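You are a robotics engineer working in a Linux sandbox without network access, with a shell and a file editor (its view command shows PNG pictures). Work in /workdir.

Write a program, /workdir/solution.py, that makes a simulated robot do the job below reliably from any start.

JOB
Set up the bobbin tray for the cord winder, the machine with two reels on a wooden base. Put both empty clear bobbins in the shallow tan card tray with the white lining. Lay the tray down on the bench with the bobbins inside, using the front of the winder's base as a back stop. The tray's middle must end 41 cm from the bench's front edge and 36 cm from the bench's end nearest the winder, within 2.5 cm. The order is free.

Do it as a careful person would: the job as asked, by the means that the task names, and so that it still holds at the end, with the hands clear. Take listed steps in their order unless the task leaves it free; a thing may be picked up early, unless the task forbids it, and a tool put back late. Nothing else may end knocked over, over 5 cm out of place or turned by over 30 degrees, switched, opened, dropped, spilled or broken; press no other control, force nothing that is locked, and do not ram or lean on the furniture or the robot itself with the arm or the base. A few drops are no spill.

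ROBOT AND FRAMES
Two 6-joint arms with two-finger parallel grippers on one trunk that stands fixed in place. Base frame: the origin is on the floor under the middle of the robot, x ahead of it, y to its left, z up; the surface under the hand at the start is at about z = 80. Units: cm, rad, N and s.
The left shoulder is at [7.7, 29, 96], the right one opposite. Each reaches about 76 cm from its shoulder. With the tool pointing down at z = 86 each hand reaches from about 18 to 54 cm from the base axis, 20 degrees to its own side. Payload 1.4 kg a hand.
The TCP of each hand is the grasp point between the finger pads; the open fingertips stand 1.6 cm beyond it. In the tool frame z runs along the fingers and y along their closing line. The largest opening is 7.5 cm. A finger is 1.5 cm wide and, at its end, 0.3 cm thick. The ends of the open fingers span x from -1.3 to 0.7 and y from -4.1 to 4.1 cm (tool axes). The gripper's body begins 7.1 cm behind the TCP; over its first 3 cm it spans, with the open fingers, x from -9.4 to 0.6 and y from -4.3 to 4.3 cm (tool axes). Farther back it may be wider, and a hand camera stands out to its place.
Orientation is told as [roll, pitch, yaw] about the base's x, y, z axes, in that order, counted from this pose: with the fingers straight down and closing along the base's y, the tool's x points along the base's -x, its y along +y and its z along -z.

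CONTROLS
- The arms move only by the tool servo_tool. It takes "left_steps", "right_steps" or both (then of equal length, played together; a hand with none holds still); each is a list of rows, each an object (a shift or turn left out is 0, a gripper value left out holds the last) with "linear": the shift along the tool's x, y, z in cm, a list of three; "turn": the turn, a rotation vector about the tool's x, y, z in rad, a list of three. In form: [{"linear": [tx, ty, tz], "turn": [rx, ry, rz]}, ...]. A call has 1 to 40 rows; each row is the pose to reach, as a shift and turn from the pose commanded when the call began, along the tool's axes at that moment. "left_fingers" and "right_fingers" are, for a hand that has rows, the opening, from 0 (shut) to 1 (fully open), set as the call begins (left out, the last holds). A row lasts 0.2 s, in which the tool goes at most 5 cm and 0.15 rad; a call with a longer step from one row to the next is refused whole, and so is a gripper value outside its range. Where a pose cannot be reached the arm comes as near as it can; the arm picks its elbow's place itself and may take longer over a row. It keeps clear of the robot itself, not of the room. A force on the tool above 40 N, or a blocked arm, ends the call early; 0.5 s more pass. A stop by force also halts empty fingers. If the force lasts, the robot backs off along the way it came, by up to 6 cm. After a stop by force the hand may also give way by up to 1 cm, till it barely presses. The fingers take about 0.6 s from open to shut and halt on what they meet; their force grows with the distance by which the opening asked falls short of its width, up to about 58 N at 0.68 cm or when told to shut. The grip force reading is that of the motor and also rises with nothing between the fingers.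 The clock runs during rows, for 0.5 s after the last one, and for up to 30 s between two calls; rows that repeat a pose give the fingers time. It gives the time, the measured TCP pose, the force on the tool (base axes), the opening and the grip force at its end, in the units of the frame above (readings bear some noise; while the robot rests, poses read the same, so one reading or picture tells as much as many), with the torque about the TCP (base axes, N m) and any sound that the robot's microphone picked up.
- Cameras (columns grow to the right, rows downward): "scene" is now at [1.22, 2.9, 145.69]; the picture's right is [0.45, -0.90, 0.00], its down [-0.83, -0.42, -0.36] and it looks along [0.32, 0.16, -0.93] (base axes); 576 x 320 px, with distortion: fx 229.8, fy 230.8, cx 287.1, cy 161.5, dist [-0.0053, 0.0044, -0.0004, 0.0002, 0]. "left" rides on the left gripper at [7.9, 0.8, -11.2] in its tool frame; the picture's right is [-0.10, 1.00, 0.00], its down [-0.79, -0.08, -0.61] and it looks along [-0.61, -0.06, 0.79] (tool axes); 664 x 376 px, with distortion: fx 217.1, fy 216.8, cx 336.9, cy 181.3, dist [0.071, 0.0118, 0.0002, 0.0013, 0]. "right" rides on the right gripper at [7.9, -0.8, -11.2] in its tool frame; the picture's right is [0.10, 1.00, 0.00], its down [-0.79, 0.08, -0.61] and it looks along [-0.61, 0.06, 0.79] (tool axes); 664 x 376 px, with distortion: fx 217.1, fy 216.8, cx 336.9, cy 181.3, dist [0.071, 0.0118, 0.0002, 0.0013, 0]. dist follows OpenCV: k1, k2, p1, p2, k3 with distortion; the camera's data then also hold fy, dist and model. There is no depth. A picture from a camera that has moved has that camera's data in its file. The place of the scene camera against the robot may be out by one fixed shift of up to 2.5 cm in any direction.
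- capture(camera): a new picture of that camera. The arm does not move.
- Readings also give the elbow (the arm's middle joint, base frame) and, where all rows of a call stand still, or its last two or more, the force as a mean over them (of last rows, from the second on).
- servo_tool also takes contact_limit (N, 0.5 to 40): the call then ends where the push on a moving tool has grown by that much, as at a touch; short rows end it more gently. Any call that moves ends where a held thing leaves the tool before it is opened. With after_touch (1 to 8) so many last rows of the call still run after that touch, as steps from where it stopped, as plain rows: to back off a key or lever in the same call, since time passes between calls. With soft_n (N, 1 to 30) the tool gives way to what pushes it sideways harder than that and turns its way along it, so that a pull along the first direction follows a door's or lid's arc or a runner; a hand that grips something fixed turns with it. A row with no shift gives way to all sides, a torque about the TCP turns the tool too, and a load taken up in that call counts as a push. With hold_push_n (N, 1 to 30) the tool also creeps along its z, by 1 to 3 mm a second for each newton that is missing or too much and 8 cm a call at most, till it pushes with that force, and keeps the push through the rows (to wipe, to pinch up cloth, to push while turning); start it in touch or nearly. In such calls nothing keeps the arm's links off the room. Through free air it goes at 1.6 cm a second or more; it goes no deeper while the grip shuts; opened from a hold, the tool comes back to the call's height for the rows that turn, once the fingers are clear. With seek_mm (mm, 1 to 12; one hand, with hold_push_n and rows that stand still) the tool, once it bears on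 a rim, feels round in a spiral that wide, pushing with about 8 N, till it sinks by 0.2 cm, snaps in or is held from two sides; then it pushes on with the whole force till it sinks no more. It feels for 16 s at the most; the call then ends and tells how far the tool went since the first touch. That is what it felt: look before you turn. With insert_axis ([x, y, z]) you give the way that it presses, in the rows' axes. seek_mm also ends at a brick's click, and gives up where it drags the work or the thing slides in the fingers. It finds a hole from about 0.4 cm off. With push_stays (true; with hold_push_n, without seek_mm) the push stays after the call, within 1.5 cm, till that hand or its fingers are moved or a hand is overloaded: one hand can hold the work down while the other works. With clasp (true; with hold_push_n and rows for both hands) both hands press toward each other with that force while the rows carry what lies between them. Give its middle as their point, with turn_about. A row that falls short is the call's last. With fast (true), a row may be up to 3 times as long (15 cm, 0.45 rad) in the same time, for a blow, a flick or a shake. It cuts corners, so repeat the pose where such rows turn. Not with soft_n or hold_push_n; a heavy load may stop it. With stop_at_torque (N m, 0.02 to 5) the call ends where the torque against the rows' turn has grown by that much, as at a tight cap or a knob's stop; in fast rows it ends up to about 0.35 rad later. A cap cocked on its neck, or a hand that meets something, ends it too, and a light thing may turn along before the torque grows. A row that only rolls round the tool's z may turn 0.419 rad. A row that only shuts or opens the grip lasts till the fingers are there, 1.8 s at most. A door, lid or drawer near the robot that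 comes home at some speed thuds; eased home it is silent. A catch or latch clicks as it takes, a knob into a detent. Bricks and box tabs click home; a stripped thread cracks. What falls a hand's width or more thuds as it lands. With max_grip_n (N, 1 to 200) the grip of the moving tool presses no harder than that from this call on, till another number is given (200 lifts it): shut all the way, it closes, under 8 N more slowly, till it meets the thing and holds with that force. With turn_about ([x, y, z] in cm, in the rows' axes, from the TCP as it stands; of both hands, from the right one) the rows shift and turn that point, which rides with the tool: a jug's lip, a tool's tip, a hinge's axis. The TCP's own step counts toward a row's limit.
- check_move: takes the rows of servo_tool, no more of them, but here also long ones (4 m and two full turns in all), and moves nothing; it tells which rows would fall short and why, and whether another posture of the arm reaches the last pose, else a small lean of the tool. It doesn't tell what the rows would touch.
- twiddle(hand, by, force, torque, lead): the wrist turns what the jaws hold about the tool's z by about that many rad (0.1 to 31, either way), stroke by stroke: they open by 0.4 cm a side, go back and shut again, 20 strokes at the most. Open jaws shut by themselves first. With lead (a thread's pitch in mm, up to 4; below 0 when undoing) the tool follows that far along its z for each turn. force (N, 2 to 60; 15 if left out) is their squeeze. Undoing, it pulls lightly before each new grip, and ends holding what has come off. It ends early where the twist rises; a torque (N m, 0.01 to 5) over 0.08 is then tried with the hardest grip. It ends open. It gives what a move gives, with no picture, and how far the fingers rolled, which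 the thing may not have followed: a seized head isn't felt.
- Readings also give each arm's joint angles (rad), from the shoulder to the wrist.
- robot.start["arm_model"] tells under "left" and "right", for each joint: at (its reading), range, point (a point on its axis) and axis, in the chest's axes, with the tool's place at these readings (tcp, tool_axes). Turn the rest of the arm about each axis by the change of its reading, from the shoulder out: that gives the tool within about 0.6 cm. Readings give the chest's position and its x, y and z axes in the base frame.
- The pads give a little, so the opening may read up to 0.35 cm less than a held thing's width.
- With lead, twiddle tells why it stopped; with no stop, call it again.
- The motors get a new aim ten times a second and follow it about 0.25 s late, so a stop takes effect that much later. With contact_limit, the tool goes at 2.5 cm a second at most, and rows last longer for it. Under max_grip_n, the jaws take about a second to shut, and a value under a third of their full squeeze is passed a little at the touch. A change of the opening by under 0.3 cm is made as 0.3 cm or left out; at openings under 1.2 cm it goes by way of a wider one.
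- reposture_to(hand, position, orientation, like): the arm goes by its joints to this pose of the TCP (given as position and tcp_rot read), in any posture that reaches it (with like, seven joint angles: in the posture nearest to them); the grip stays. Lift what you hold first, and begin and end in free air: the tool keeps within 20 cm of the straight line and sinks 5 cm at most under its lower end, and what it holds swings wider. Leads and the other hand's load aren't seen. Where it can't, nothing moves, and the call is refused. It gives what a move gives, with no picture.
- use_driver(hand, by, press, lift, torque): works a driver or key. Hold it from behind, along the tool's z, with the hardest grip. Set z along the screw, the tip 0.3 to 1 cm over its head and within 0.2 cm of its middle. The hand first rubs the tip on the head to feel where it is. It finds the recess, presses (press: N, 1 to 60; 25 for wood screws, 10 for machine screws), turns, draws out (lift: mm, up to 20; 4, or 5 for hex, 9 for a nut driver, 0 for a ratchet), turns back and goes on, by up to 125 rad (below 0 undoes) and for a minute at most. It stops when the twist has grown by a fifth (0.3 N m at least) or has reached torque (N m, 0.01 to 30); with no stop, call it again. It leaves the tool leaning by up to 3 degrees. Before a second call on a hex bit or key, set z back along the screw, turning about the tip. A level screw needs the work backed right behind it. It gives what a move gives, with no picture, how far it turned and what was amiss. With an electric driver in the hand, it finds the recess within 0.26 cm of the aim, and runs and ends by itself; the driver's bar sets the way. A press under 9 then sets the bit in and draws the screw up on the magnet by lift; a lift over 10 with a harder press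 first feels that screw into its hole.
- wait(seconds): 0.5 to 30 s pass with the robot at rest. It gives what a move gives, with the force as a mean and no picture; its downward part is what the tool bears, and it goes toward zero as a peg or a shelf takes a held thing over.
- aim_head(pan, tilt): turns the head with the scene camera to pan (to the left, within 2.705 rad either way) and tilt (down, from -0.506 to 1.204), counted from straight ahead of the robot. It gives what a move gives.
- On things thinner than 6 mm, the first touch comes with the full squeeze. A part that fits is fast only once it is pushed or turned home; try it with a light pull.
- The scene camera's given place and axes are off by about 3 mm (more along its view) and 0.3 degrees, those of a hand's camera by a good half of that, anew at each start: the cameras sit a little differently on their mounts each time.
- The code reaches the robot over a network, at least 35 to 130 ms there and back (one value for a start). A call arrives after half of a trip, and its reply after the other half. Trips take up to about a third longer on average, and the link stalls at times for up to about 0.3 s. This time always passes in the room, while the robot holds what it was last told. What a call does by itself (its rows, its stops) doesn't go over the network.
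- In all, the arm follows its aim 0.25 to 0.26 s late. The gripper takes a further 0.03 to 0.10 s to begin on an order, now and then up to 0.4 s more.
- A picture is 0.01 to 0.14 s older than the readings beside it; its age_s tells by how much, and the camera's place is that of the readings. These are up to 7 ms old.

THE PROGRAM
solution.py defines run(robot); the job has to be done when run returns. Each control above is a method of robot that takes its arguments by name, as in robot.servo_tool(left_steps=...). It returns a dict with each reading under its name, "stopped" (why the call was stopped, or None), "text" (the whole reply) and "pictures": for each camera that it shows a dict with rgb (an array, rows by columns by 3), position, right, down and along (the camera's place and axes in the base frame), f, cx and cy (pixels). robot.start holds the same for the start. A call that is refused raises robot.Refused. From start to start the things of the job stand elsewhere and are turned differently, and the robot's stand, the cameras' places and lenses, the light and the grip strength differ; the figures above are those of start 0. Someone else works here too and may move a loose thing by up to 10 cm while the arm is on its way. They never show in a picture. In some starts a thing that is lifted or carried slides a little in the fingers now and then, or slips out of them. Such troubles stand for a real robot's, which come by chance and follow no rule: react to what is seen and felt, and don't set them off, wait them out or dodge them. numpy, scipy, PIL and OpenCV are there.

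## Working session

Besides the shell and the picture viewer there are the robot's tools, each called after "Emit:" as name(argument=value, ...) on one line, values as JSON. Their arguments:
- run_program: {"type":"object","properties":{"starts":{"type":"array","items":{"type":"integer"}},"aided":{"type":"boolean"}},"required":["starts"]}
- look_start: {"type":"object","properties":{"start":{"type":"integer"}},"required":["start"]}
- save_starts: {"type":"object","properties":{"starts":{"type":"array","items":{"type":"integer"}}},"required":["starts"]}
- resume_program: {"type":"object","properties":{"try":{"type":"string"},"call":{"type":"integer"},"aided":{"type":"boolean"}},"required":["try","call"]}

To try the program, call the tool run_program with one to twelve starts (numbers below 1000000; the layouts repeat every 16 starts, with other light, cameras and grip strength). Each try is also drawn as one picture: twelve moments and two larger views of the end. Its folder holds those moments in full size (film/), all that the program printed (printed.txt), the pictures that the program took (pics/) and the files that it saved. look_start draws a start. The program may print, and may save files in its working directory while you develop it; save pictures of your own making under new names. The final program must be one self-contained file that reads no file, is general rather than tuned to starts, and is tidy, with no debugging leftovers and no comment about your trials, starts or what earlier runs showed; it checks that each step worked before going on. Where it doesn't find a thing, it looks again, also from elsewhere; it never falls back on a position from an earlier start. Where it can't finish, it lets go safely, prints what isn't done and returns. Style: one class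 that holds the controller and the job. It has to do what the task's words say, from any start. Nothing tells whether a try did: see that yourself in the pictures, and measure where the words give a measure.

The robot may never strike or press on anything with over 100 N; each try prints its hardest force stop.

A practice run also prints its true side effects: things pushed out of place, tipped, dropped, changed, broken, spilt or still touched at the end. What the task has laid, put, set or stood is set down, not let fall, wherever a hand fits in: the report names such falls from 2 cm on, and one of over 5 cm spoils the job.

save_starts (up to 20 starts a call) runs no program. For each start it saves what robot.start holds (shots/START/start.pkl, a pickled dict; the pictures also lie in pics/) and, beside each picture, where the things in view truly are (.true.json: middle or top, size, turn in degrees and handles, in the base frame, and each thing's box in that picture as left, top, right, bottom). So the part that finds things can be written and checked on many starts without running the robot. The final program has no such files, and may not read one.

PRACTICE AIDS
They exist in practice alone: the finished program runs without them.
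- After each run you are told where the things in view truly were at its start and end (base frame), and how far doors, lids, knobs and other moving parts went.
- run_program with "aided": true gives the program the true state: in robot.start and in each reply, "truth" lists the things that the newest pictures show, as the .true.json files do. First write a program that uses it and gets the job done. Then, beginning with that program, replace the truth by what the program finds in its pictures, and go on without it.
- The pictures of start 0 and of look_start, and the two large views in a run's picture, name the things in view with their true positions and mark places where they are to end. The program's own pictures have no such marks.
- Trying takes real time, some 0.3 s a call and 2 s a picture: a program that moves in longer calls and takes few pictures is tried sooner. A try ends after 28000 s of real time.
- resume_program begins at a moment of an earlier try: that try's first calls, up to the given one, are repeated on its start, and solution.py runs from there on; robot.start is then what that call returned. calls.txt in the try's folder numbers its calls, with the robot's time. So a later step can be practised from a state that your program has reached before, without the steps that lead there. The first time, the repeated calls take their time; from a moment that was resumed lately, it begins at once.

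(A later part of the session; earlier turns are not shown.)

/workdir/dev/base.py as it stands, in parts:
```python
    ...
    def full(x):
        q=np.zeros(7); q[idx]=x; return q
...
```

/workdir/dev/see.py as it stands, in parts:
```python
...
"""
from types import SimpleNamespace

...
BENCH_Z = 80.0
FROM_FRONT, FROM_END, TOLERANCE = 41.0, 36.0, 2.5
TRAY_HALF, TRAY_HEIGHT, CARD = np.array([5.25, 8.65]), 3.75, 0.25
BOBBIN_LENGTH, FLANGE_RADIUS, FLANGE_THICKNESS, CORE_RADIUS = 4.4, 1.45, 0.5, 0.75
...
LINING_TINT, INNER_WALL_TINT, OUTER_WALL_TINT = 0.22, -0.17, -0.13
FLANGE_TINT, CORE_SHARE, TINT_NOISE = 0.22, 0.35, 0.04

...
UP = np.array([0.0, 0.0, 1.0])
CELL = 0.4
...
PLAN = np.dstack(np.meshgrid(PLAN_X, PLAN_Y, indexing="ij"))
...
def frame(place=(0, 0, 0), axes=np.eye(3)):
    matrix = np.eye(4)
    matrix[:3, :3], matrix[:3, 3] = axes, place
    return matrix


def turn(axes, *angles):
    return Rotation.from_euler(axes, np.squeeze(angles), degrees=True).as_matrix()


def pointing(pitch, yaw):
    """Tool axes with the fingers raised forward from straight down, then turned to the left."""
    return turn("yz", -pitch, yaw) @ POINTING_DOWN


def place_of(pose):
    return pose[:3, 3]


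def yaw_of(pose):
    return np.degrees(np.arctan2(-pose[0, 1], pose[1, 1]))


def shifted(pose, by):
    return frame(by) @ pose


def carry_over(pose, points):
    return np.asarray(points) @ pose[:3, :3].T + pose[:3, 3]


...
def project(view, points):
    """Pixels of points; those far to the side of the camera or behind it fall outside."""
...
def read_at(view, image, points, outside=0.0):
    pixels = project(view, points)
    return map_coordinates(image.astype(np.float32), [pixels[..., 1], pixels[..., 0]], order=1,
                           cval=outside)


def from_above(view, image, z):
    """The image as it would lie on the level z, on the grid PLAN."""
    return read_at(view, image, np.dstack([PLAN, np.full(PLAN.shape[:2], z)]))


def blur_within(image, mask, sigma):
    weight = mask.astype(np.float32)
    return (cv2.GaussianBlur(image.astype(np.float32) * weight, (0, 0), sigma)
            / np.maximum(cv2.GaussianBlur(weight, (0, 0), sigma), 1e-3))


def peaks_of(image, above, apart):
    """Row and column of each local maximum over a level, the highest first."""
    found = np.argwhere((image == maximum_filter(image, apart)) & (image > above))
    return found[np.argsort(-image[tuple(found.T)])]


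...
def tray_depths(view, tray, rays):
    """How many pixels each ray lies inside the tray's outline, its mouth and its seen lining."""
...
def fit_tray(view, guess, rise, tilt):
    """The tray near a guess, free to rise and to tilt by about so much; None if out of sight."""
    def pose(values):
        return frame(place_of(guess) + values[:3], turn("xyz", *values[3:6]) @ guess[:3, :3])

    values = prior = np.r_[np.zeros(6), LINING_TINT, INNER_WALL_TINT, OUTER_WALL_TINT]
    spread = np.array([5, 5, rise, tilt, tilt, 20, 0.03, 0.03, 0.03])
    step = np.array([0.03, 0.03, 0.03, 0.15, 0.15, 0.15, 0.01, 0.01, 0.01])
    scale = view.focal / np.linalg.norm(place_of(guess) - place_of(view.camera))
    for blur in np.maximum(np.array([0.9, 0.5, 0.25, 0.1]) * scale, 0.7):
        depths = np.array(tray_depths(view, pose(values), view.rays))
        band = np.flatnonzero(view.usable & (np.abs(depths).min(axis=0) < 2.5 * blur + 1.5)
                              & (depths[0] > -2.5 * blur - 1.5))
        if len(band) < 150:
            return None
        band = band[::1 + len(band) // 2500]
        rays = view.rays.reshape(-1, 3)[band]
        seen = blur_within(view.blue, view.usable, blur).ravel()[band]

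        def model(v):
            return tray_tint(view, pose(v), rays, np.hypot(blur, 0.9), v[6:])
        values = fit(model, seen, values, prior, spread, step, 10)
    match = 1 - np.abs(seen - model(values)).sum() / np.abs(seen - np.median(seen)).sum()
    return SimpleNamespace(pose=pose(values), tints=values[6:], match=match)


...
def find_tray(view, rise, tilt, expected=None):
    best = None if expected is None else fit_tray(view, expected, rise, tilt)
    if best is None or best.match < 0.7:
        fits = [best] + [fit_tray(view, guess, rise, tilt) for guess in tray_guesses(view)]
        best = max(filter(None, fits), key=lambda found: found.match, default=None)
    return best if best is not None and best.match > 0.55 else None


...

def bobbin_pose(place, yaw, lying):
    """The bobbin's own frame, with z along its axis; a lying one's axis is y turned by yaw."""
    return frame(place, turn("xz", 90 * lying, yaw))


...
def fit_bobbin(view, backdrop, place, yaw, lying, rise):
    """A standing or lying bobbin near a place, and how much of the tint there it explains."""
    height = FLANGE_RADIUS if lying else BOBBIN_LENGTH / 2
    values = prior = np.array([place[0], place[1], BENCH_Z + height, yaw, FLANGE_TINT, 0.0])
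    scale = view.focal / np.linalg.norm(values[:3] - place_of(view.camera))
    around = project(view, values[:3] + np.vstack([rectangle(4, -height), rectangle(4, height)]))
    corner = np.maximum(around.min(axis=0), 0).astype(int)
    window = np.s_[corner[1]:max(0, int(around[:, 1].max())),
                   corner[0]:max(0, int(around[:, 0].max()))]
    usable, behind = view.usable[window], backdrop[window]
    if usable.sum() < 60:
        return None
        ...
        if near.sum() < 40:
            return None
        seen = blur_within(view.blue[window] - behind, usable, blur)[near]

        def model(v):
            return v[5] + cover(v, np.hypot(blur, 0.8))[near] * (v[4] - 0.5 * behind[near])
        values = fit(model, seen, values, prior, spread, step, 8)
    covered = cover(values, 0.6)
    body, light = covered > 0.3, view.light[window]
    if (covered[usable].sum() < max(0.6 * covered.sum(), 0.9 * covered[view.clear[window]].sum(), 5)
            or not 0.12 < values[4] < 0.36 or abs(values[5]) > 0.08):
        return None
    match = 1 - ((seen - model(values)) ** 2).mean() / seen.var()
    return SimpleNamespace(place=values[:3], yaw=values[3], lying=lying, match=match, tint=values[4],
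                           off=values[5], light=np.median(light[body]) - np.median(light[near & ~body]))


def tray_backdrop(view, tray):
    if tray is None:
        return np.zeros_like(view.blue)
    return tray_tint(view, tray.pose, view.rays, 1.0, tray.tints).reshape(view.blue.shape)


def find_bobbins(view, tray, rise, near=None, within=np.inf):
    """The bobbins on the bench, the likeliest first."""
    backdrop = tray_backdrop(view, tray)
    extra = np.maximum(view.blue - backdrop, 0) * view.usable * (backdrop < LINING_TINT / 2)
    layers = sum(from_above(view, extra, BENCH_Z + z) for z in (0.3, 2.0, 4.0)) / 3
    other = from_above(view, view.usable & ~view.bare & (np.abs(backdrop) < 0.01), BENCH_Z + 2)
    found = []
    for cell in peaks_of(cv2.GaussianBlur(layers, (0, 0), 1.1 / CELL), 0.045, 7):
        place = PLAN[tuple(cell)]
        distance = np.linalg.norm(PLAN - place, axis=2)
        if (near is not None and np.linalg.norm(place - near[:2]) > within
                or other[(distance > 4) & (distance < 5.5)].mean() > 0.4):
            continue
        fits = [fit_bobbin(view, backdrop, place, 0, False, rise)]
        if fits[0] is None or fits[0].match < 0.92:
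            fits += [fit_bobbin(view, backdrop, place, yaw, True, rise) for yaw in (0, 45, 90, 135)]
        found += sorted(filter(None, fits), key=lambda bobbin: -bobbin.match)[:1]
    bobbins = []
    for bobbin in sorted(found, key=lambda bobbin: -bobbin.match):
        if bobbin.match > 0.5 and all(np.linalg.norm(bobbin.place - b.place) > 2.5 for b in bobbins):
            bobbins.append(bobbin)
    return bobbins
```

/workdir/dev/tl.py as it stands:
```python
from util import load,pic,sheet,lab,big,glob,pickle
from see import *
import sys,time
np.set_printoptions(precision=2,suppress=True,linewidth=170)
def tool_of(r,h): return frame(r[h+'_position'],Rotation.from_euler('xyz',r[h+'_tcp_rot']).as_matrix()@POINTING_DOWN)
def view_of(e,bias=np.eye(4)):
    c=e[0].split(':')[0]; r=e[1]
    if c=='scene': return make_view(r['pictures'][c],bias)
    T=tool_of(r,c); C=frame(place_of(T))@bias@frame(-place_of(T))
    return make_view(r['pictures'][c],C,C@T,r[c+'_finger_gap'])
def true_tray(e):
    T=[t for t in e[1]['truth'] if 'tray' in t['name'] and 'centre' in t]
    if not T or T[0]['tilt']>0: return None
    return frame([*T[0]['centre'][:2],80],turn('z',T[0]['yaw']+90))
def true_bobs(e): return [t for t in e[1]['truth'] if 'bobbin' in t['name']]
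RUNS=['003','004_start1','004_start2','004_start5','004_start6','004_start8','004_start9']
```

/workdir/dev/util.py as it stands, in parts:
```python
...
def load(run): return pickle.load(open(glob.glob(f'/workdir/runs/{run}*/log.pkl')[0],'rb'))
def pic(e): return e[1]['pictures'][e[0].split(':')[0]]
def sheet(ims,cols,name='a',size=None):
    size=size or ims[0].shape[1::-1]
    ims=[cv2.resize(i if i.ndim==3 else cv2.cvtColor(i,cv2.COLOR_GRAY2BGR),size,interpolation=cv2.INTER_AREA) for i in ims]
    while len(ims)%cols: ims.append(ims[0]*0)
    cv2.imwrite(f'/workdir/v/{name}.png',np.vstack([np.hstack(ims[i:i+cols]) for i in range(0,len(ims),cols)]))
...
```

View /workdir/v/a.png

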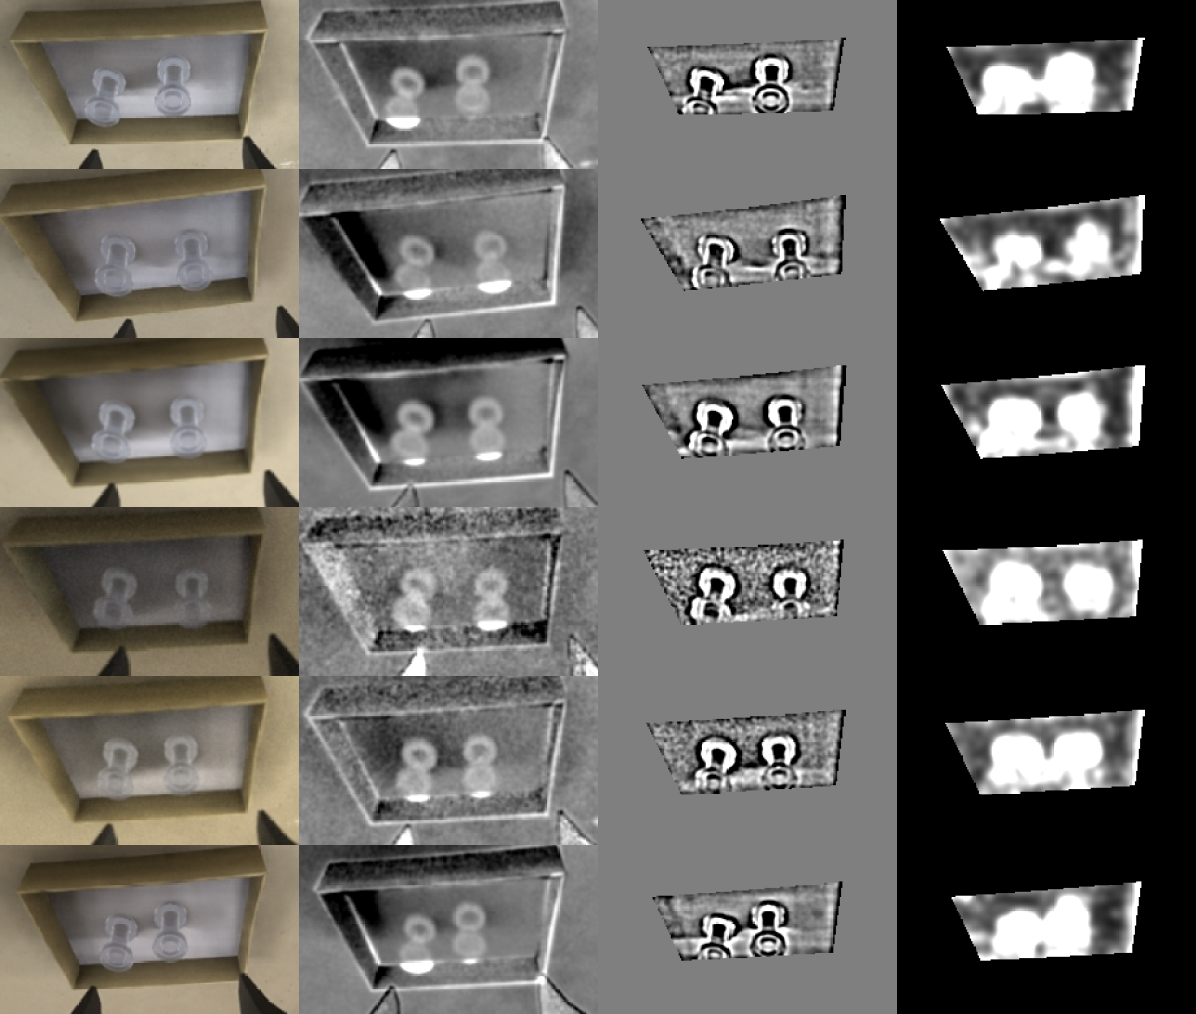

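```bash
cd /workdir/dev; python - <<'E'
s=open('see.py').read()
s=s.replace("""    body, light = covered > 0.3, view.light[window]
""","").replace(""", match=match, tint=values[4],
                           off=values[5], light=np.median(light[body]) - np.median(light[near & ~body]))""",", match=match)")
s=s.replace("if fits[0] is None or fits[0].match < 0.92:","if fits[0] is None or fits[0].match < 0.88:")
s=s.replace("bobbin.match > 0.5 and","bobbin.match > 0.6 and")
s+='''

def flange_points():
    angles = np.linspace(0, 2 * np.pi, 12, endpoint=False)
    ring = (FLANGE_RADIUS + CORE_RADIUS) / 2 * np.c_[np.cos(angles), np.sin(angles)]
    end = (BOBBIN_LENGTH - FLANGE_THICKNESS) / 2
    return np.vstack([np.c_[ring, np.full(12, z)] for z in (-end, end)])


def find_bobbins_inside(view, tray):
    """The bobbins in the tray, as poses in the tray's own frame."""
    outline, mouth, lining = tray_depths(view, tray.pose, view.rays)
    scale = view.focal / np.linalg.norm(place_of(tray.pose) - place_of(view.camera))
    known = view.usable & (np.abs([outline, mouth, lining]).min(axis=0) > 1 + 0.15 * scale)
    on_lining = known & (lining > 0)
    faint = blur_within(view.blue, on_lining, 0.15 * scale)
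    plain = on_lining
    for _ in range(3):
        excess = faint - blur_within(faint, plain, 1.3 * scale)
        plain = on_lining & (excess < 0.3 * TINT_ON_LINING)
    strong = blur_within(view.blue - tray_backdrop(view, tray), known & ~on_lining, 0.15 * scale)
    evidence = np.clip(np.where(on_lining, excess / TINT_ON_LINING, strong / FLANGE_TINT), -0.5, 1)

    poses, bonus = [], []
    for lying, yaw in [(False, 0)] + [(True, yaw) for yaw in range(0, 180, 30)]:
        pose = bobbin_pose([0, 0, CARD + (FLANGE_RADIUS if lying else BOBBIN_LENGTH / 2)], yaw, lying)
        room = TRAY_HALF - CARD - carry_over(pose, flange_points())[:, :2].max(axis=0)
        places = list(product(np.linspace(-room[0], room[0], 19), np.linspace(-room[1], room[1], 35)))
        poses += [shifted(pose, [x, y, 0]) for x, y in places]
        bonus += [0.0 if lying else 0.1] * len(places)
    poses = np.array(poses)
    points = carry_over(tray.pose, flange_points() @ poses[:, :3, :3].transpose(0, 2, 1)
                        + poses[:, None, :3, 3])
    above_rim = points[..., 2] > place_of(tray.pose)[2] + TRAY_HEIGHT
    weight = np.where(above_rim, read_at(view, known, points), read_at(view, known & (mouth > 0), points))
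    found, free = [], np.ones(len(poses), bool)
    while True:
        score = (weight * read_at(view, evidence, points)).sum(axis=1) / (weight.sum(axis=1) + 4)
        best = np.where(free, score + bonus, -1).argmax()
        DEBUG.append(round(score[best], 2))
        if not free[best] or score[best] < 0.4:
            return found
        found.append(poses[best])
        free &= np.linalg.norm(poses[:, :2, 3] - poses[best, :2, 3], axis=1) > 1.8 * FLANGE_RADIUS
        hull = cv2.convexHull(project(view, points[best]).astype(np.int32))
        cv2.fillConvexPoly(evidence, hull, 0)
        cv2.polylines(evidence, [hull], True, 0, int(scale))


# ---------------------------------------------------------------------------------- the bench

def find_bench_edge(view, inside, heading):
    """The first long edge met going from a point on the bench toward a heading.

    Gives the edge's outward normal and its distance from the origin along it, or None.
    """
    out, along = np.arange(4.0, 70.0, 0.2), np.arange(-60.0, 60.0, 0.5)
    light = cv2.GaussianBlur(view.light, (0, 0), 0.7)
    angles, support = heading + np.arange(-10, 10.1, 0.5), []
    for angle in angles:
        normal, tangent, _ = turn("z", angle).T
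        points = inside + out[:, None, None] * normal + along[:, None] * tangent
        level, bare = read_at(view, light, points, np.nan), read_at(view, view.bare, points)
        drop = np.nan_to_num(np.roll(level, 2, axis=0) - np.roll(level, -2, axis=0))
        length = (np.tanh(drop / 0.3) * np.roll(bare, 7, axis=0)).sum(axis=1) * 0.5
        support.append(np.where((out > out[7]) & (out < out[-3]), length, 0))
    support = np.array(support)
    long_enough = np.flatnonzero(support.max(axis=0) > 20)
    if not len(long_enough):
        return None
    first = long_enough[0]
    row, column = np.unravel_index(support[:, first:first + 15].argmax(), (len(angles), 15))
    normal = turn("z", angles[row])[:, 0]
    DEBUG.append(round(support[row, first + column]))
    return normal, normal @ inside + out[first + column]


def find_base_front(view, inside):
    """Points along the foot of the nearest wide wooden thing behind a point on the bench."""
    wood = (from_above(view, view.wood, BENCH_Z) > 0.5) & (PLAN[..., 0] > inside[0])
    count, labels, stats, _ = cv2.connectedComponentsWithStats(
        cv2.morphologyEx(wood.astype(np.uint8), cv2.MORPH_OPEN, np.ones((5, 5), np.uint8)))
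    wide = [label for label in range(1, count) if stats[label, cv2.CC_STAT_WIDTH] * CELL > 20]
    if not wide:
        return None
    base = labels == min(wide, key=lambda label: stats[label, cv2.CC_STAT_TOP])
    columns = np.flatnonzero(base.any(axis=0))
    return np.c_[PLAN[base.argmax(axis=0)[columns], columns], np.full(len(columns), BENCH_Z)]


def find_goal(view, inside):
    """The tray's pose at the asked place, and how far behind that the winder's base stops it."""
    base, front = find_base_front(view, inside), find_bench_edge(view, inside, 180)
    ends = list(filter(None, (find_bench_edge(view, inside, heading) for heading in (90, -90))))
    if base is None or front is None or not ends:
        return None
    end = min(ends, key=lambda edge: edge[1] - edge[0] @ base.mean(axis=0))
    middle = np.linalg.solve([front[0], end[0], UP],
                             [front[1] - FROM_FRONT, end[1] - FROM_END, BENCH_Z])
    to_stop = np.percentile((middle - base) @ front[0], 30) - TRAY_HALF[0]
    if abs(to_stop) > 2 * TOLERANCE:
        return None
    return frame(middle, turn("z", np.degrees(np.arctan2(-front[0][1], -front[0][0])))), to_stop


def clutter_heights(view):
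    """For each cell of PLAN, the highest that a thing standing there could be, by this view."""
    taken = cv2.morphologyEx((~view.bare).astype(np.uint8), cv2.MORPH_CLOSE, np.ones((5, 5), np.uint8))
    levels = np.arange(0.0, TALLEST, 1.0)
    maybe = [read_at(view, taken, np.dstack([PLAN, np.full(PLAN.shape[:2], BENCH_Z + z)]), 1.0) > 0.5
             for z in levels]
    return np.logical_and.accumulate(maybe).sum(axis=0).astype(np.float32)


# ---------------------------------------------------------------------------------- the arms

def solve_arm(model, pose):
    """Joint angles that bring the tool to a pose given in the chest's axes, or None."""
    rest, points, axes = (np.array(model[key], float) for key in ("at", "point", "axis"))
    low, high = np.array(model["range"], float).T
    angles = rest.copy()
    for _ in range(30):
        chain, lines = np.eye(4), []
        for point, axis, change in zip(points, axes, angles - rest):
            lines.append((carry_over(chain, point), chain[:3, :3] @ axis))
            rotation = cv2.Rodrigues(axis * change)[0]
            chain = chain @ frame(point - rotation @ point, rotation)
        tool = chain @ frame(model["tcp"], np.array(model["tool_axes"]).T)
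        error = np.r_[place_of(pose) - place_of(tool),
                      20 * cv2.Rodrigues(pose[:3, :3] @ tool[:3, :3].T)[0].ravel()]
        if np.linalg.norm(error) < 0.1:
            return angles
        pivots, directions = np.array(lines).transpose(1, 0, 2)
        slopes = np.hstack([np.cross(directions, place_of(tool) - pivots), 20 * directions])
        change = np.linalg.solve(slopes @ slopes.T + np.eye(len(rest)), slopes @ error)
        angles = np.clip(angles + change * min(1, 0.5 / np.abs(change).max()), low, high)
    return None
'''
s=s.replace("from types import","from itertools import product\nfrom types import")
s=s.replace("FLANGE_TINT, CORE_SHARE, TINT_NOISE = 0.22, 0.35, 0.04","FLANGE_TINT, TINT_ON_LINING, CORE_SHARE, TINT_NOISE = 0.22, 0.035, 0.35, 0.04\nTALLEST = 14.0\nDEBUG = []")
open('see.py','w').write(s)
E
cat > t7.py <<'E'
from tl import *
import see
ims=[]
for run in RUNS:
    L=load(run); print(run); fix=np.eye(4)
    for e in L[1:]:
        T=true_tray(e); see.DEBUG.clear()
        if e[0]=='scene:first':
            v=view_of(e); tr=find_tray(v,1.5,0.2); fix=frame([0,0,80-tr.pose[2,3]]); v=view_of(e,fix); tr.pose=fix@tr.pose; t0=time.time()
            g,stop=find_goal(v,place_of(tr.pose))
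            b=[t for t in e[1]['truth'] if 'bench' in t['name']][0]['centre']; G=np.array([b[0]-45.8+41,b[1]+100-36,80])
            off=place_of(T)-place_of(tr.pose)
            print('  goal err',place_of(g)+off-G,round(yaw_of(g),1),'stop',round(stop,2),see.DEBUG,round(time.time()-t0,1),G)
            fix=frame(off)@fix
            H=clutter_heights(v); ims.append((H[::-1,::-1]*18).astype(np.uint8))
        if e[0]=='scene:trayover':
            v=view_of(e,fix); t=[t for t in e[1]['truth'] if 'tray' in t['name']][0]; c=np.array(t['centre'])-[0,0,1.875]
            tr=find_tray(v,0.5,2,frame(c+[1,1,0])); print('  held',tr and (place_of(tr.pose)-c,round(yaw_of(tr.pose)-t['yaw']-90,1),round(tr.match,2)))
        if e[0] in('left:traylook','left:left','right:left','left:high','right:high') and T is not None:
            v=view_of(e); tr=find_tray(v,1.5,6,T)
            if tr is None: continue
            t0=time.time(); B=find_bobbins_inside(v,tr)
            tb=[carry_over(np.linalg.inv(T),t['centre']) for t in true_bobs(e)]; tb=[p for p in tb if (np.abs(p[:2])<TRAY_HALF).all()]
            print('  ',e[0],len(tb),len(B),[float(d) for d in see.DEBUG],*[min((place_of(b)-p for p in tb),key=np.linalg.norm,default=place_of(b)).round(1) for b in B],round(time.time()-t0,1))
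sheet(ims[:6],3,'a')
M=L[0][1]['arm_model']; print(np.array(M['left']['range']).T, np.array(M['right']['range']).T)
for gx,gy in((60,4),(65,-1),(70,4),(70,-6),(65,-6)):
  for h in('left','right'):
    for w in (1,-1):
        out=[]
        for p in (25,30,35,40,45,50):
            q=solve_arm(M[h],frame([gx-2+1,gy+w*8.5,82.7-96],pointing(p,0))); out.append('    -    ' if q is None else f'{q[3]:.2f}/{q[4]:.2f}')
        print(gx,gy,h,w,*out)
E
python t7.py
```

```text
003
  goal err [ 1.   -0.09  0.  ] -2.0 stop 0.79 [46, 61] 1.7 [64. -6. 80.]
   left:high 0 0 [0.07000000029802322] 0.1
   left:left 1 1 [0.8600000143051147, 0.12999999523162842] [-0.1  0.4 -0. ] 0.1
   right:high 1 1 [0.7900000214576721, 0.07000000029802322] [-0.1 -0.1 -0. ] 0.1
   right:left 2 2 [0.8500000238418579, 0.8299999833106995, 0.1899999976158142] [ 0.1 -0.  -0. ] [-0.1 -0.1 -0. ] 0.1Traceback (most recent call last):
  File "/workdir/dev/t7.py", line 17, in <module>
    v=view_of(e,fix); t=[t for t in e[1]['truth'] if 'tray' in t['name']][0]; c=np.array(t['centre'])-[0,0,1.875]
                                                                                         ~^^^^^^^^^^
KeyError: 'centre'
```

View /workdir/v/a.png

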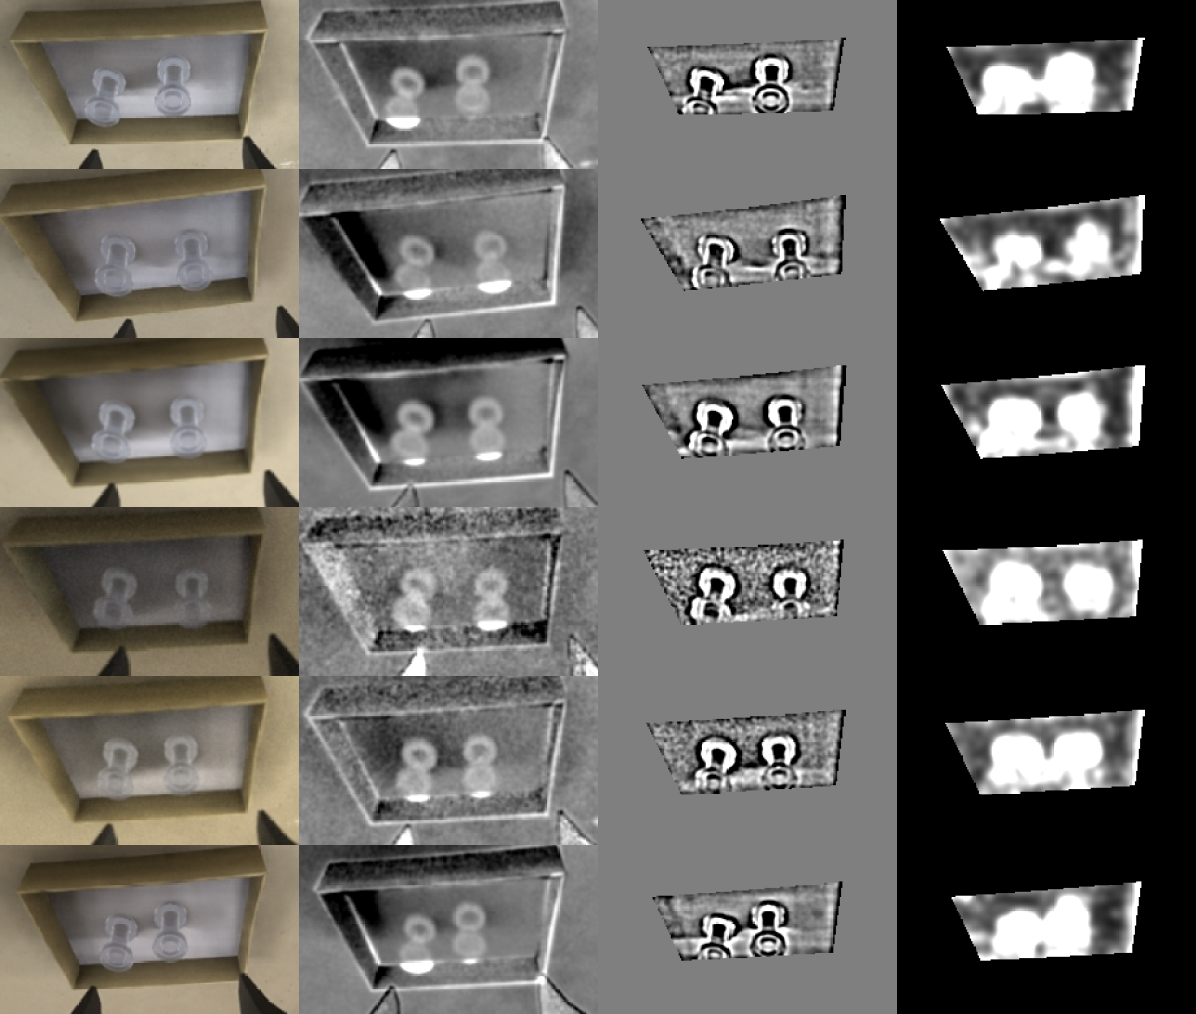

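```bash
cd /workdir/dev; sed -i "s/if 'tray' in t\['name'\]\]\[0\]; c=/if 'tray' in t['name'] and 'centre' in t][0]; c=/; s/\[float(d) for d in see.DEBUG\]/np.array(see.DEBUG)/; s/in('left:traylook','left:left','right:left','left:high','right:high')/in('left:traylook','left:left','left:high')/" t7.py; sed -i "s/            H=clutter_heights(v); ims.append((H\[::-1,::-1\]\*18).astype(np.uint8))/            H=clutter_heights(v); ims.append((H[::-1,::-1]*18).astype(np.uint8)); ims.append(np.clip((from_above(v,v.light,80)+1.5)*120,0,255).astype(np.uint8)[::-1,::-1])/" t7.py; sed -i "s/sheet(ims\[:6\],3,'a')/sheet(ims[:8],4,'a')/" t7.py; python t7.py
```

```text
003
  goal err [ 1.   -0.09  0.  ] -2.0 stop 0.79 [46, 61] 1.7 [64. -6. 80.]
   left:high 0 0 [0.07] 0.1
   left:left 1 1 [0.86 0.13] [-0.1  0.4 -0. ] 0.1
  held (array([ 1.5 , -0.08, -1.41]), np.float64(-0.7), np.float64(0.56))
004_start1
  goal err [ 0.69 -0.3   0.  ] -1.0 stop 1.03 [53, 62] 1.7 [64. -6. 80.]
   left:high 0 0 [0.04] 0.1
   left:left 1 1 [0.86 0.06] [-0.  0. -0.] 0.1
   left:traylook 2 2 [0.84 0.83 0.31] [ 0.4 -0.1 -0. ] [-0.  0. -0.] 0.1
  held (array([-0.15,  0.07,  0.33]), np.float64(0.2), np.float64(0.7))
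004_start2
  goal err [2.17 0.   0.  ] -3.0 stop -0.63 [34, 62] 1.8 [69.  4. 80.]
   left:high 0 0 [0.05] 0.1
   left:left 1 1 [0.54 0.38] [ 0.3  0.1 -0. ] 0.1
   left:traylook 2 3 [0.81 0.65 0.42 0.3 ] [ 0.2 -0.4 -0. ] [ 0.3  0.1 -0. ] [-1.9 -2.2 -0. ] 0.1
  held (array([-0.12,  0.09,  0.28]), np.float64(-0.3), np.float64(0.61))
004_start5
  goal err [0.2 0.2 0. ] -0.0 stop 1.77 [90, 63] 1.7 [64. -6. 80.]
   left:high 0 0 [0.04] 0.1
   left:left 1 1 [0.8  0.34] [ 0.1  0.  -0. ] 0.1
   left:traylook 2 3 [0.86 0.8  0.42 0.28] [-0.1 -0.  -0. ] [-0.3  0.  -0. ] [ 2.6 -1.7 -0.8] 0.1
  held (array([-0.26,  0.17,  0.61]), np.float64(-1.0), np.float64(0.63))
004_start6
  goal err [ 2.02 -0.1   0.  ] -3.0 stop -0.98 [43, 65] 1.6 [59. -6. 80.]
   left:high 0 0 [0.11] 0.1
   left:left 1 1 [0.83 0.3 ] [ 0.  0. -0.] 0.1
   left:traylook 2 2 [0.85 0.83 0.24] [-0.1 -0.1 -0. ] [ 0.  0. -0.] 0.1
  held (array([-0.07,  0.15,  0.35]), np.float64(0.2), np.float64(0.62))
004_start8
  goal err [ 1.57 -0.08  0.  ] -2.5 stop -0.58 [41, 65] 1.7 [59. -6. 80.]
   left:high 0 0 [0.05] 0.1
   left:left 1 1 [0.86 0.09] [ 0.   0.1 -0. ] 0.1
   left:traylook 2 2 [0.86 0.85 0.29] [-0.1 -0.2 -0. ] [ 0.   0.1 -0. ] 0.1
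  held (array([ 2.51, -0.55, -2.55]), np.float64(0.4), np.float64(0.59))
004_start9
  goal err [0.93 0.   0.  ] -2.0 stop 0.86 [47, 65] 1.8 [64. -1. 80.]
   left:high 0 0 [0.04] 0.1
   left:high 0 0 [0.04] 0.1
   left:left 1 1 [0.78 0.08] [-0.1 -0.1 -0. ] 0.1
   left:traylook 2 2 [0.81 0.76 0.22] [ 0.3 -0.1 -0. ] [-0.2 -0.1 -0. ] 0.1
  held (array([-0.27, -0.02,  0.58]), np.float64(-0.9), np.float64(0.66))
[[-2.58 -1.54  0.    0.03 -1.54  0.03 -2.06]
 [ 3.02  2.06  0.    3.05  1.54  3.11  2.06]] [[-2.58 -1.54  0.    0.03 -1.54  0.03 -2.06]
 [ 3.02  2.06  0.    3.05  1.54  3.11  2.06]]
60 4 left 1 0.87/0.80 1.09/0.61 1.26/0.43 1.41/0.26 1.53/0.09 1.65/-0.08
60 4 left -1     -         -         -         -     0.73/0.56 0.94/0.35
60 4 right 1     -         -         -         -         -         -    
60 4 right -1     -     0.68/0.83 0.95/0.60 1.13/0.42 1.28/0.24 1.40/0.07
65 -1 left 1     -         -     0.41/0.85 0.80/0.55 1.02/0.34 1.19/0.15
65 -1 left -1     -         -         -         -         -         -    
65 -1 right 1     -         -         -         -         -         -    
65 -1 right -1     -         -     0.62/0.74 0.92/0.49 1.10/0.29 1.25/0.11
70 4 left 1     -         -         -         -     0.67/0.49 0.92/0.25
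70 4 left -1     -         -         -         -         -         -    
70 4 right 1     -         -         -         -         -         -    
70 4 right -1     -         -         -         -         -         -    
70 -6 left 1     -         -         -         -         -         -    
70 -6 left -1     -         -         -         -         -         -    
70 -6 right 1     -         -         -         -         -         -    
70 -6 right -1     -         -         -     0.25/0.80 0.76/0.44 0.99/0.21
65 -6 left 1     -         -         -         -     0.73/0.50 0.96/0.28
65 -6 left -1     -         -         -         -         -         -    
65 -6 right 1     -         -         -         -         -     0.52/0.53
65 -6 right -1     -     0.55/0.86 0.88/0.59 1.09/0.39 1.25/0.20 1.39/0.02
```

View /workdir/v/a.png

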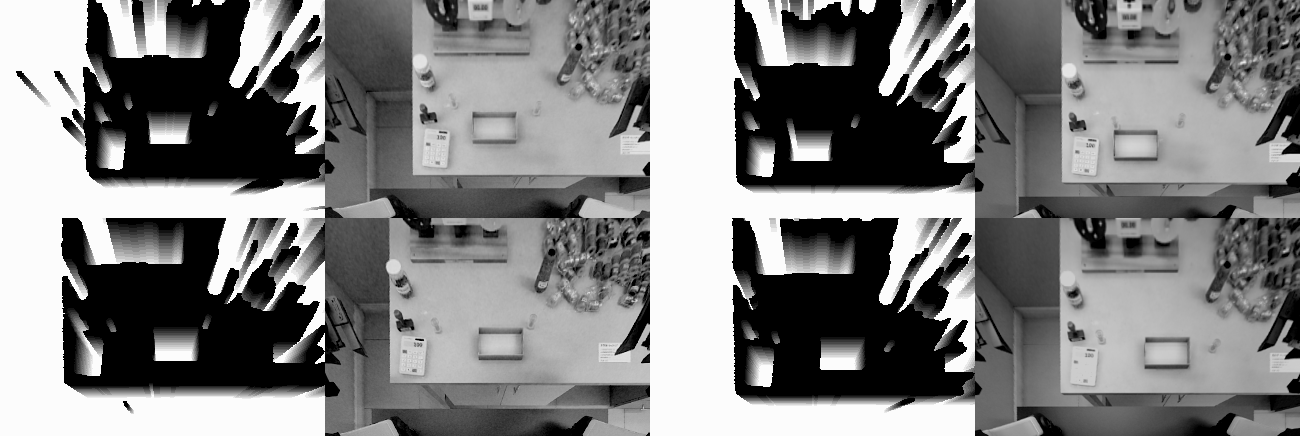

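```bash
cd /workdir/dev; python - <<'E'
s=open('see.py').read()
a=s.index("    support = np.array(support)"); b=s.index("def find_base_front")
s=s[:a]+'''    lengths, best_angles = np.max(support, axis=0), angles[np.argmax(support, axis=0)]
    edges = peaks_of(lengths, max(20, lengths.max() / 3), 21)
    if not len(edges):
        return None
    normal = turn("z", best_angles[edges.min()])[:, 0]
    DEBUG.append([(round(out[e[0]],1),round(lengths[e[0]])) for e in edges])
    return normal, normal @ inside + out[edges.min()]


'''+s[b:]
a=s.index("def flange_points"); b=s.index("def find_bobbins_inside")
s=s[:a]+'''def rings(radius, apart):
    """Points on two circles round the z axis."""
    angles = np.linspace(0, 2 * np.pi, 12, endpoint=False)
    return np.array([[radius * np.cos(a), radius * np.sin(a), z]
                     for z in (-apart / 2, apart / 2) for a in angles])


'''+s[b:]
a=s.index("    poses, bonus = [], []"); b=s.index("# ---------------------------------------------------------------------------------- the bench")
s=s[:a]+'''    flanges = rings((FLANGE_RADIUS + CORE_RADIUS) / 2, BOBBIN_LENGTH - FLANGE_THICKNESS)
    probes = np.array([flanges, rings(FLANGE_RADIUS + 0.6, BOBBIN_LENGTH + 0.8)])
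    poses = []
    for lying, yaw in [(False, 0)] + [(True, yaw) for yaw in range(0, 180, 30)]:
        pose = bobbin_pose([0, 0, CARD + height_of_middle(lying)], yaw, lying)
        room = TRAY_HALF - CARD - carry_over(pose, flanges)[:, :2].max(axis=0)
        poses += [shifted(pose, [x, y, 0]) for x in np.linspace(-room[0], room[0], 25)
                  for y in np.linspace(-room[1], room[1], 45)]
    poses = np.array(poses)
    points = carry_over(tray.pose, np.einsum("nij,kpj->knpi", poses[:, :3, :3], probes)
                        + poses[:, None, :3, 3])
    weight = np.where(points[..., 2] > place_of(tray.pose)[2] + TRAY_HEIGHT,
                      read_at(view, known, points), read_at(view, known & (mouth > 0), points))
    found, free = [], np.ones(len(poses), bool)
    while True:
        on, around = (weight * read_at(view, evidence, points)).sum(axis=2) / (weight.sum(axis=2) + 4)
        score = np.where(free, on - np.maximum(around, 0), 0)
        best = score.argmax()
        DEBUG.append(round(score[best], 2))
        if score[best] < 0.35:
            return found
        found.append(poses[best])
        free &= np.linalg.norm(poses[:, :2, 3] - poses[best, :2, 3], axis=1) > 1.8 * FLANGE_RADIUS
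        hull = cv2.convexHull(project(view, points[0, best]).astype(np.int32))
        cv2.fillConvexPoly(evidence, hull, 0)
        cv2.polylines(evidence, [hull], True, 0, int(scale))


'''+s[b:]
s=s.replace('''def bobbin_pose(''','''def height_of_middle(lying):
    return FLANGE_RADIUS if lying else BOBBIN_LENGTH / 2


def bobbin_pose(''').replace("    height = FLANGE_RADIUS if lying else BOBBIN_LENGTH / 2\n","    height = height_of_middle(lying)\n")
open('see.py','w').write(s)
s=open('t7.py').read()
s=s[:s.index("M=L[0]")].replace("e[0]=='scene:trayover'","0").replace("'left:left','left:high'","'left:left'")
s=s.replace("H=clutter_heights(v); ims.append((H[::-1,::-1]*18).astype(np.uint8)); ims.append(np.clip((from_above(v,v.light,80)+1.5)*120,0,255).astype(np.uint8)[::-1,::-1])",
 "u=project(v,place_of(g)+[6,9,0]).astype(int); ims.append(cv2.resize(pic(e)['rgb'][u[1]-20:u[1]+12,u[0]-60:u[0]+60,::-1],None,fx=4,fy=4)); u=project(v,place_of(g)+[-41,10,0]).astype(int); ims.append(cv2.resize(pic(e)['rgb'][u[1]-16:u[1]+16,u[0]-120:u[0]+160,::-1],(480,128)))")
s=s.replace("sheet(ims[:8],4,'a')","sheet(ims,2,'a')").replace("see.DEBUG,round(time.time()-t0,1),G","str(see.DEBUG).replace('np.float64','')")
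open('t7.py','w').write(s)
E
python t7.py
```

```text
003
  goal err [ 0.1 -0.1  0. ] -0.0 stop 1.98 [[((17.6), 87)], [((32.6), 61)]]
   left:left 1 1 [0.7  0.28] [-0.2  0.5 -0. ] 0.3
004_start1
  goal err [ 0.2 -0.3  0. ] -0.0 stop 1.78 [[((13.8), 82)], [((29.6), 62)]]
   left:left 1 1 [0.73 0.08] [ 0.1 -0.1 -0. ] 0.3
   left:traylook 2 2 [0.66 0.65 0.17] [-0.2  0.1 -0. ] [ 0.1  0.2 -0. ] 0.3
004_start2
  goal err [0.1 0.  0. ] -0.0 stop 1.85 [[((14.2), 93)], [((44.2), 62)]]
   left:left 1 2 [0.52 0.37 0.32] [ 0.  0. -0.] [ 2.6 -8.6 -0. ] 0.4
   left:traylook 2 3 [0.57 0.54 0.48 0.21] [ 0.  0. -0.] [ 1.  -0.5 -0.8] [-0.7 -2.9 -0.8] 0.4
004_start5
  goal err [-0.   0.2  0. ] -0.0 stop 1.97 [[((14.8), 92)], [((42.4), 63)]]
   left:left 1 2 [0.68 0.37 0.16] [ 0. -0. -0.] [ 2.8 -8.9 -0.8] 0.4
   left:traylook 2 3 [0.66 0.59 0.36 0.32] [ 0. -0. -0.] [ 0.4 -1.2 -0.8] [ 3.1 -2.3 -0.8] 0.4
004_start6
  goal err [ 0.23 -0.1   0.  ] -0.5 stop 1.49 [[((17.0), 96)], [((39.6), 65)]]
   left:left 1 1 [0.74 0.3 ] [ 0.3 -0.1 -0. ] 0.3
   left:traylook 2 2 [0.72 0.71 0.23] [ 0.3  0.3 -0. ] [-0.1 -0.1 -0. ] 0.3
004_start8
  goal err [ 0.2  -0.09  0.  ] -0.0 stop 1.24 [[((17.0), 88)], [((30.0), 65)]]
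   left:left 1 1 [0.72 0.13] [ 0.   0.2 -0. ] 0.3
   left:traylook 2 2 [0.7  0.67 0.25] [ 0.2 -0.2 -0. ] [ 0.   0.2 -0. ] 0.3
004_start9
  goal err [0.1 0.  0. ] -0.5 stop 2.09 [[((15.2), 92)], [((36.4), 65)]]
   left:left 1 1 [0.71 0.16] [-0.   0.2 -0. ] 0.3
   left:traylook 2 2 [0.65 0.63 0.25] [-0.1  0.2 -0. ] [ 0.1 -0.1 -0. ] 0.4
```

```bash
cd /workdir/dev; cp ../v/a.png ../v/b.png; cat > t6.py <<'E'
from tl import *
ims=[]
def g(a,lo,hi): return np.clip((a-lo)/(hi-lo)*255,0,255).astype(np.uint8)
for run,tag in (('004_start2','left:left'),('004_start2','left:traylook'),('004_start5','left:left'),('004_start6','left:left'),('004_start6','left:traylook')):
    L=load(run)
    for e in L[1:]:
        if e[0]!=tag: continue
        v=view_of(e); T=true_tray(e); tr=find_tray(v,1.5,6,T)
        u=project(v,place_of(tr.pose)+[0,0,2]).astype(int); w=np.s_[max(0,u[1]-65):u[1]+65,u[0]-115:u[0]+115]
        dep=tray_depths(v,tr.pose,v.rays); lin=(dep[2]>2)&v.usable
        def hp(a): 
            f=blur_within(a,lin,1.3); return (f-blur_within(f,lin,12))*lin
        for im in (pic(e)['rgb'][w][:,:,::-1],g(hp(v.blue)[w],-.05,.05),g(hp(v.red)[w],-.03,.03),g(hp(v.light)[w],-.2,.2)):
            ims.append(np.ascontiguousarray(im))
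sheet(ims,4,'a',(299,169))
a=cv2.imread('../v/a.png'); b=cv2.imread('../v/b.png')[[*range(0,128),*range(256,384),*range(512,768)]]
cv2.imwrite('../v/a.png',np.vstack([a,cv2.resize(b,(a.shape[1],512))]))
E
python t6.py
```

```text
(no output)
```

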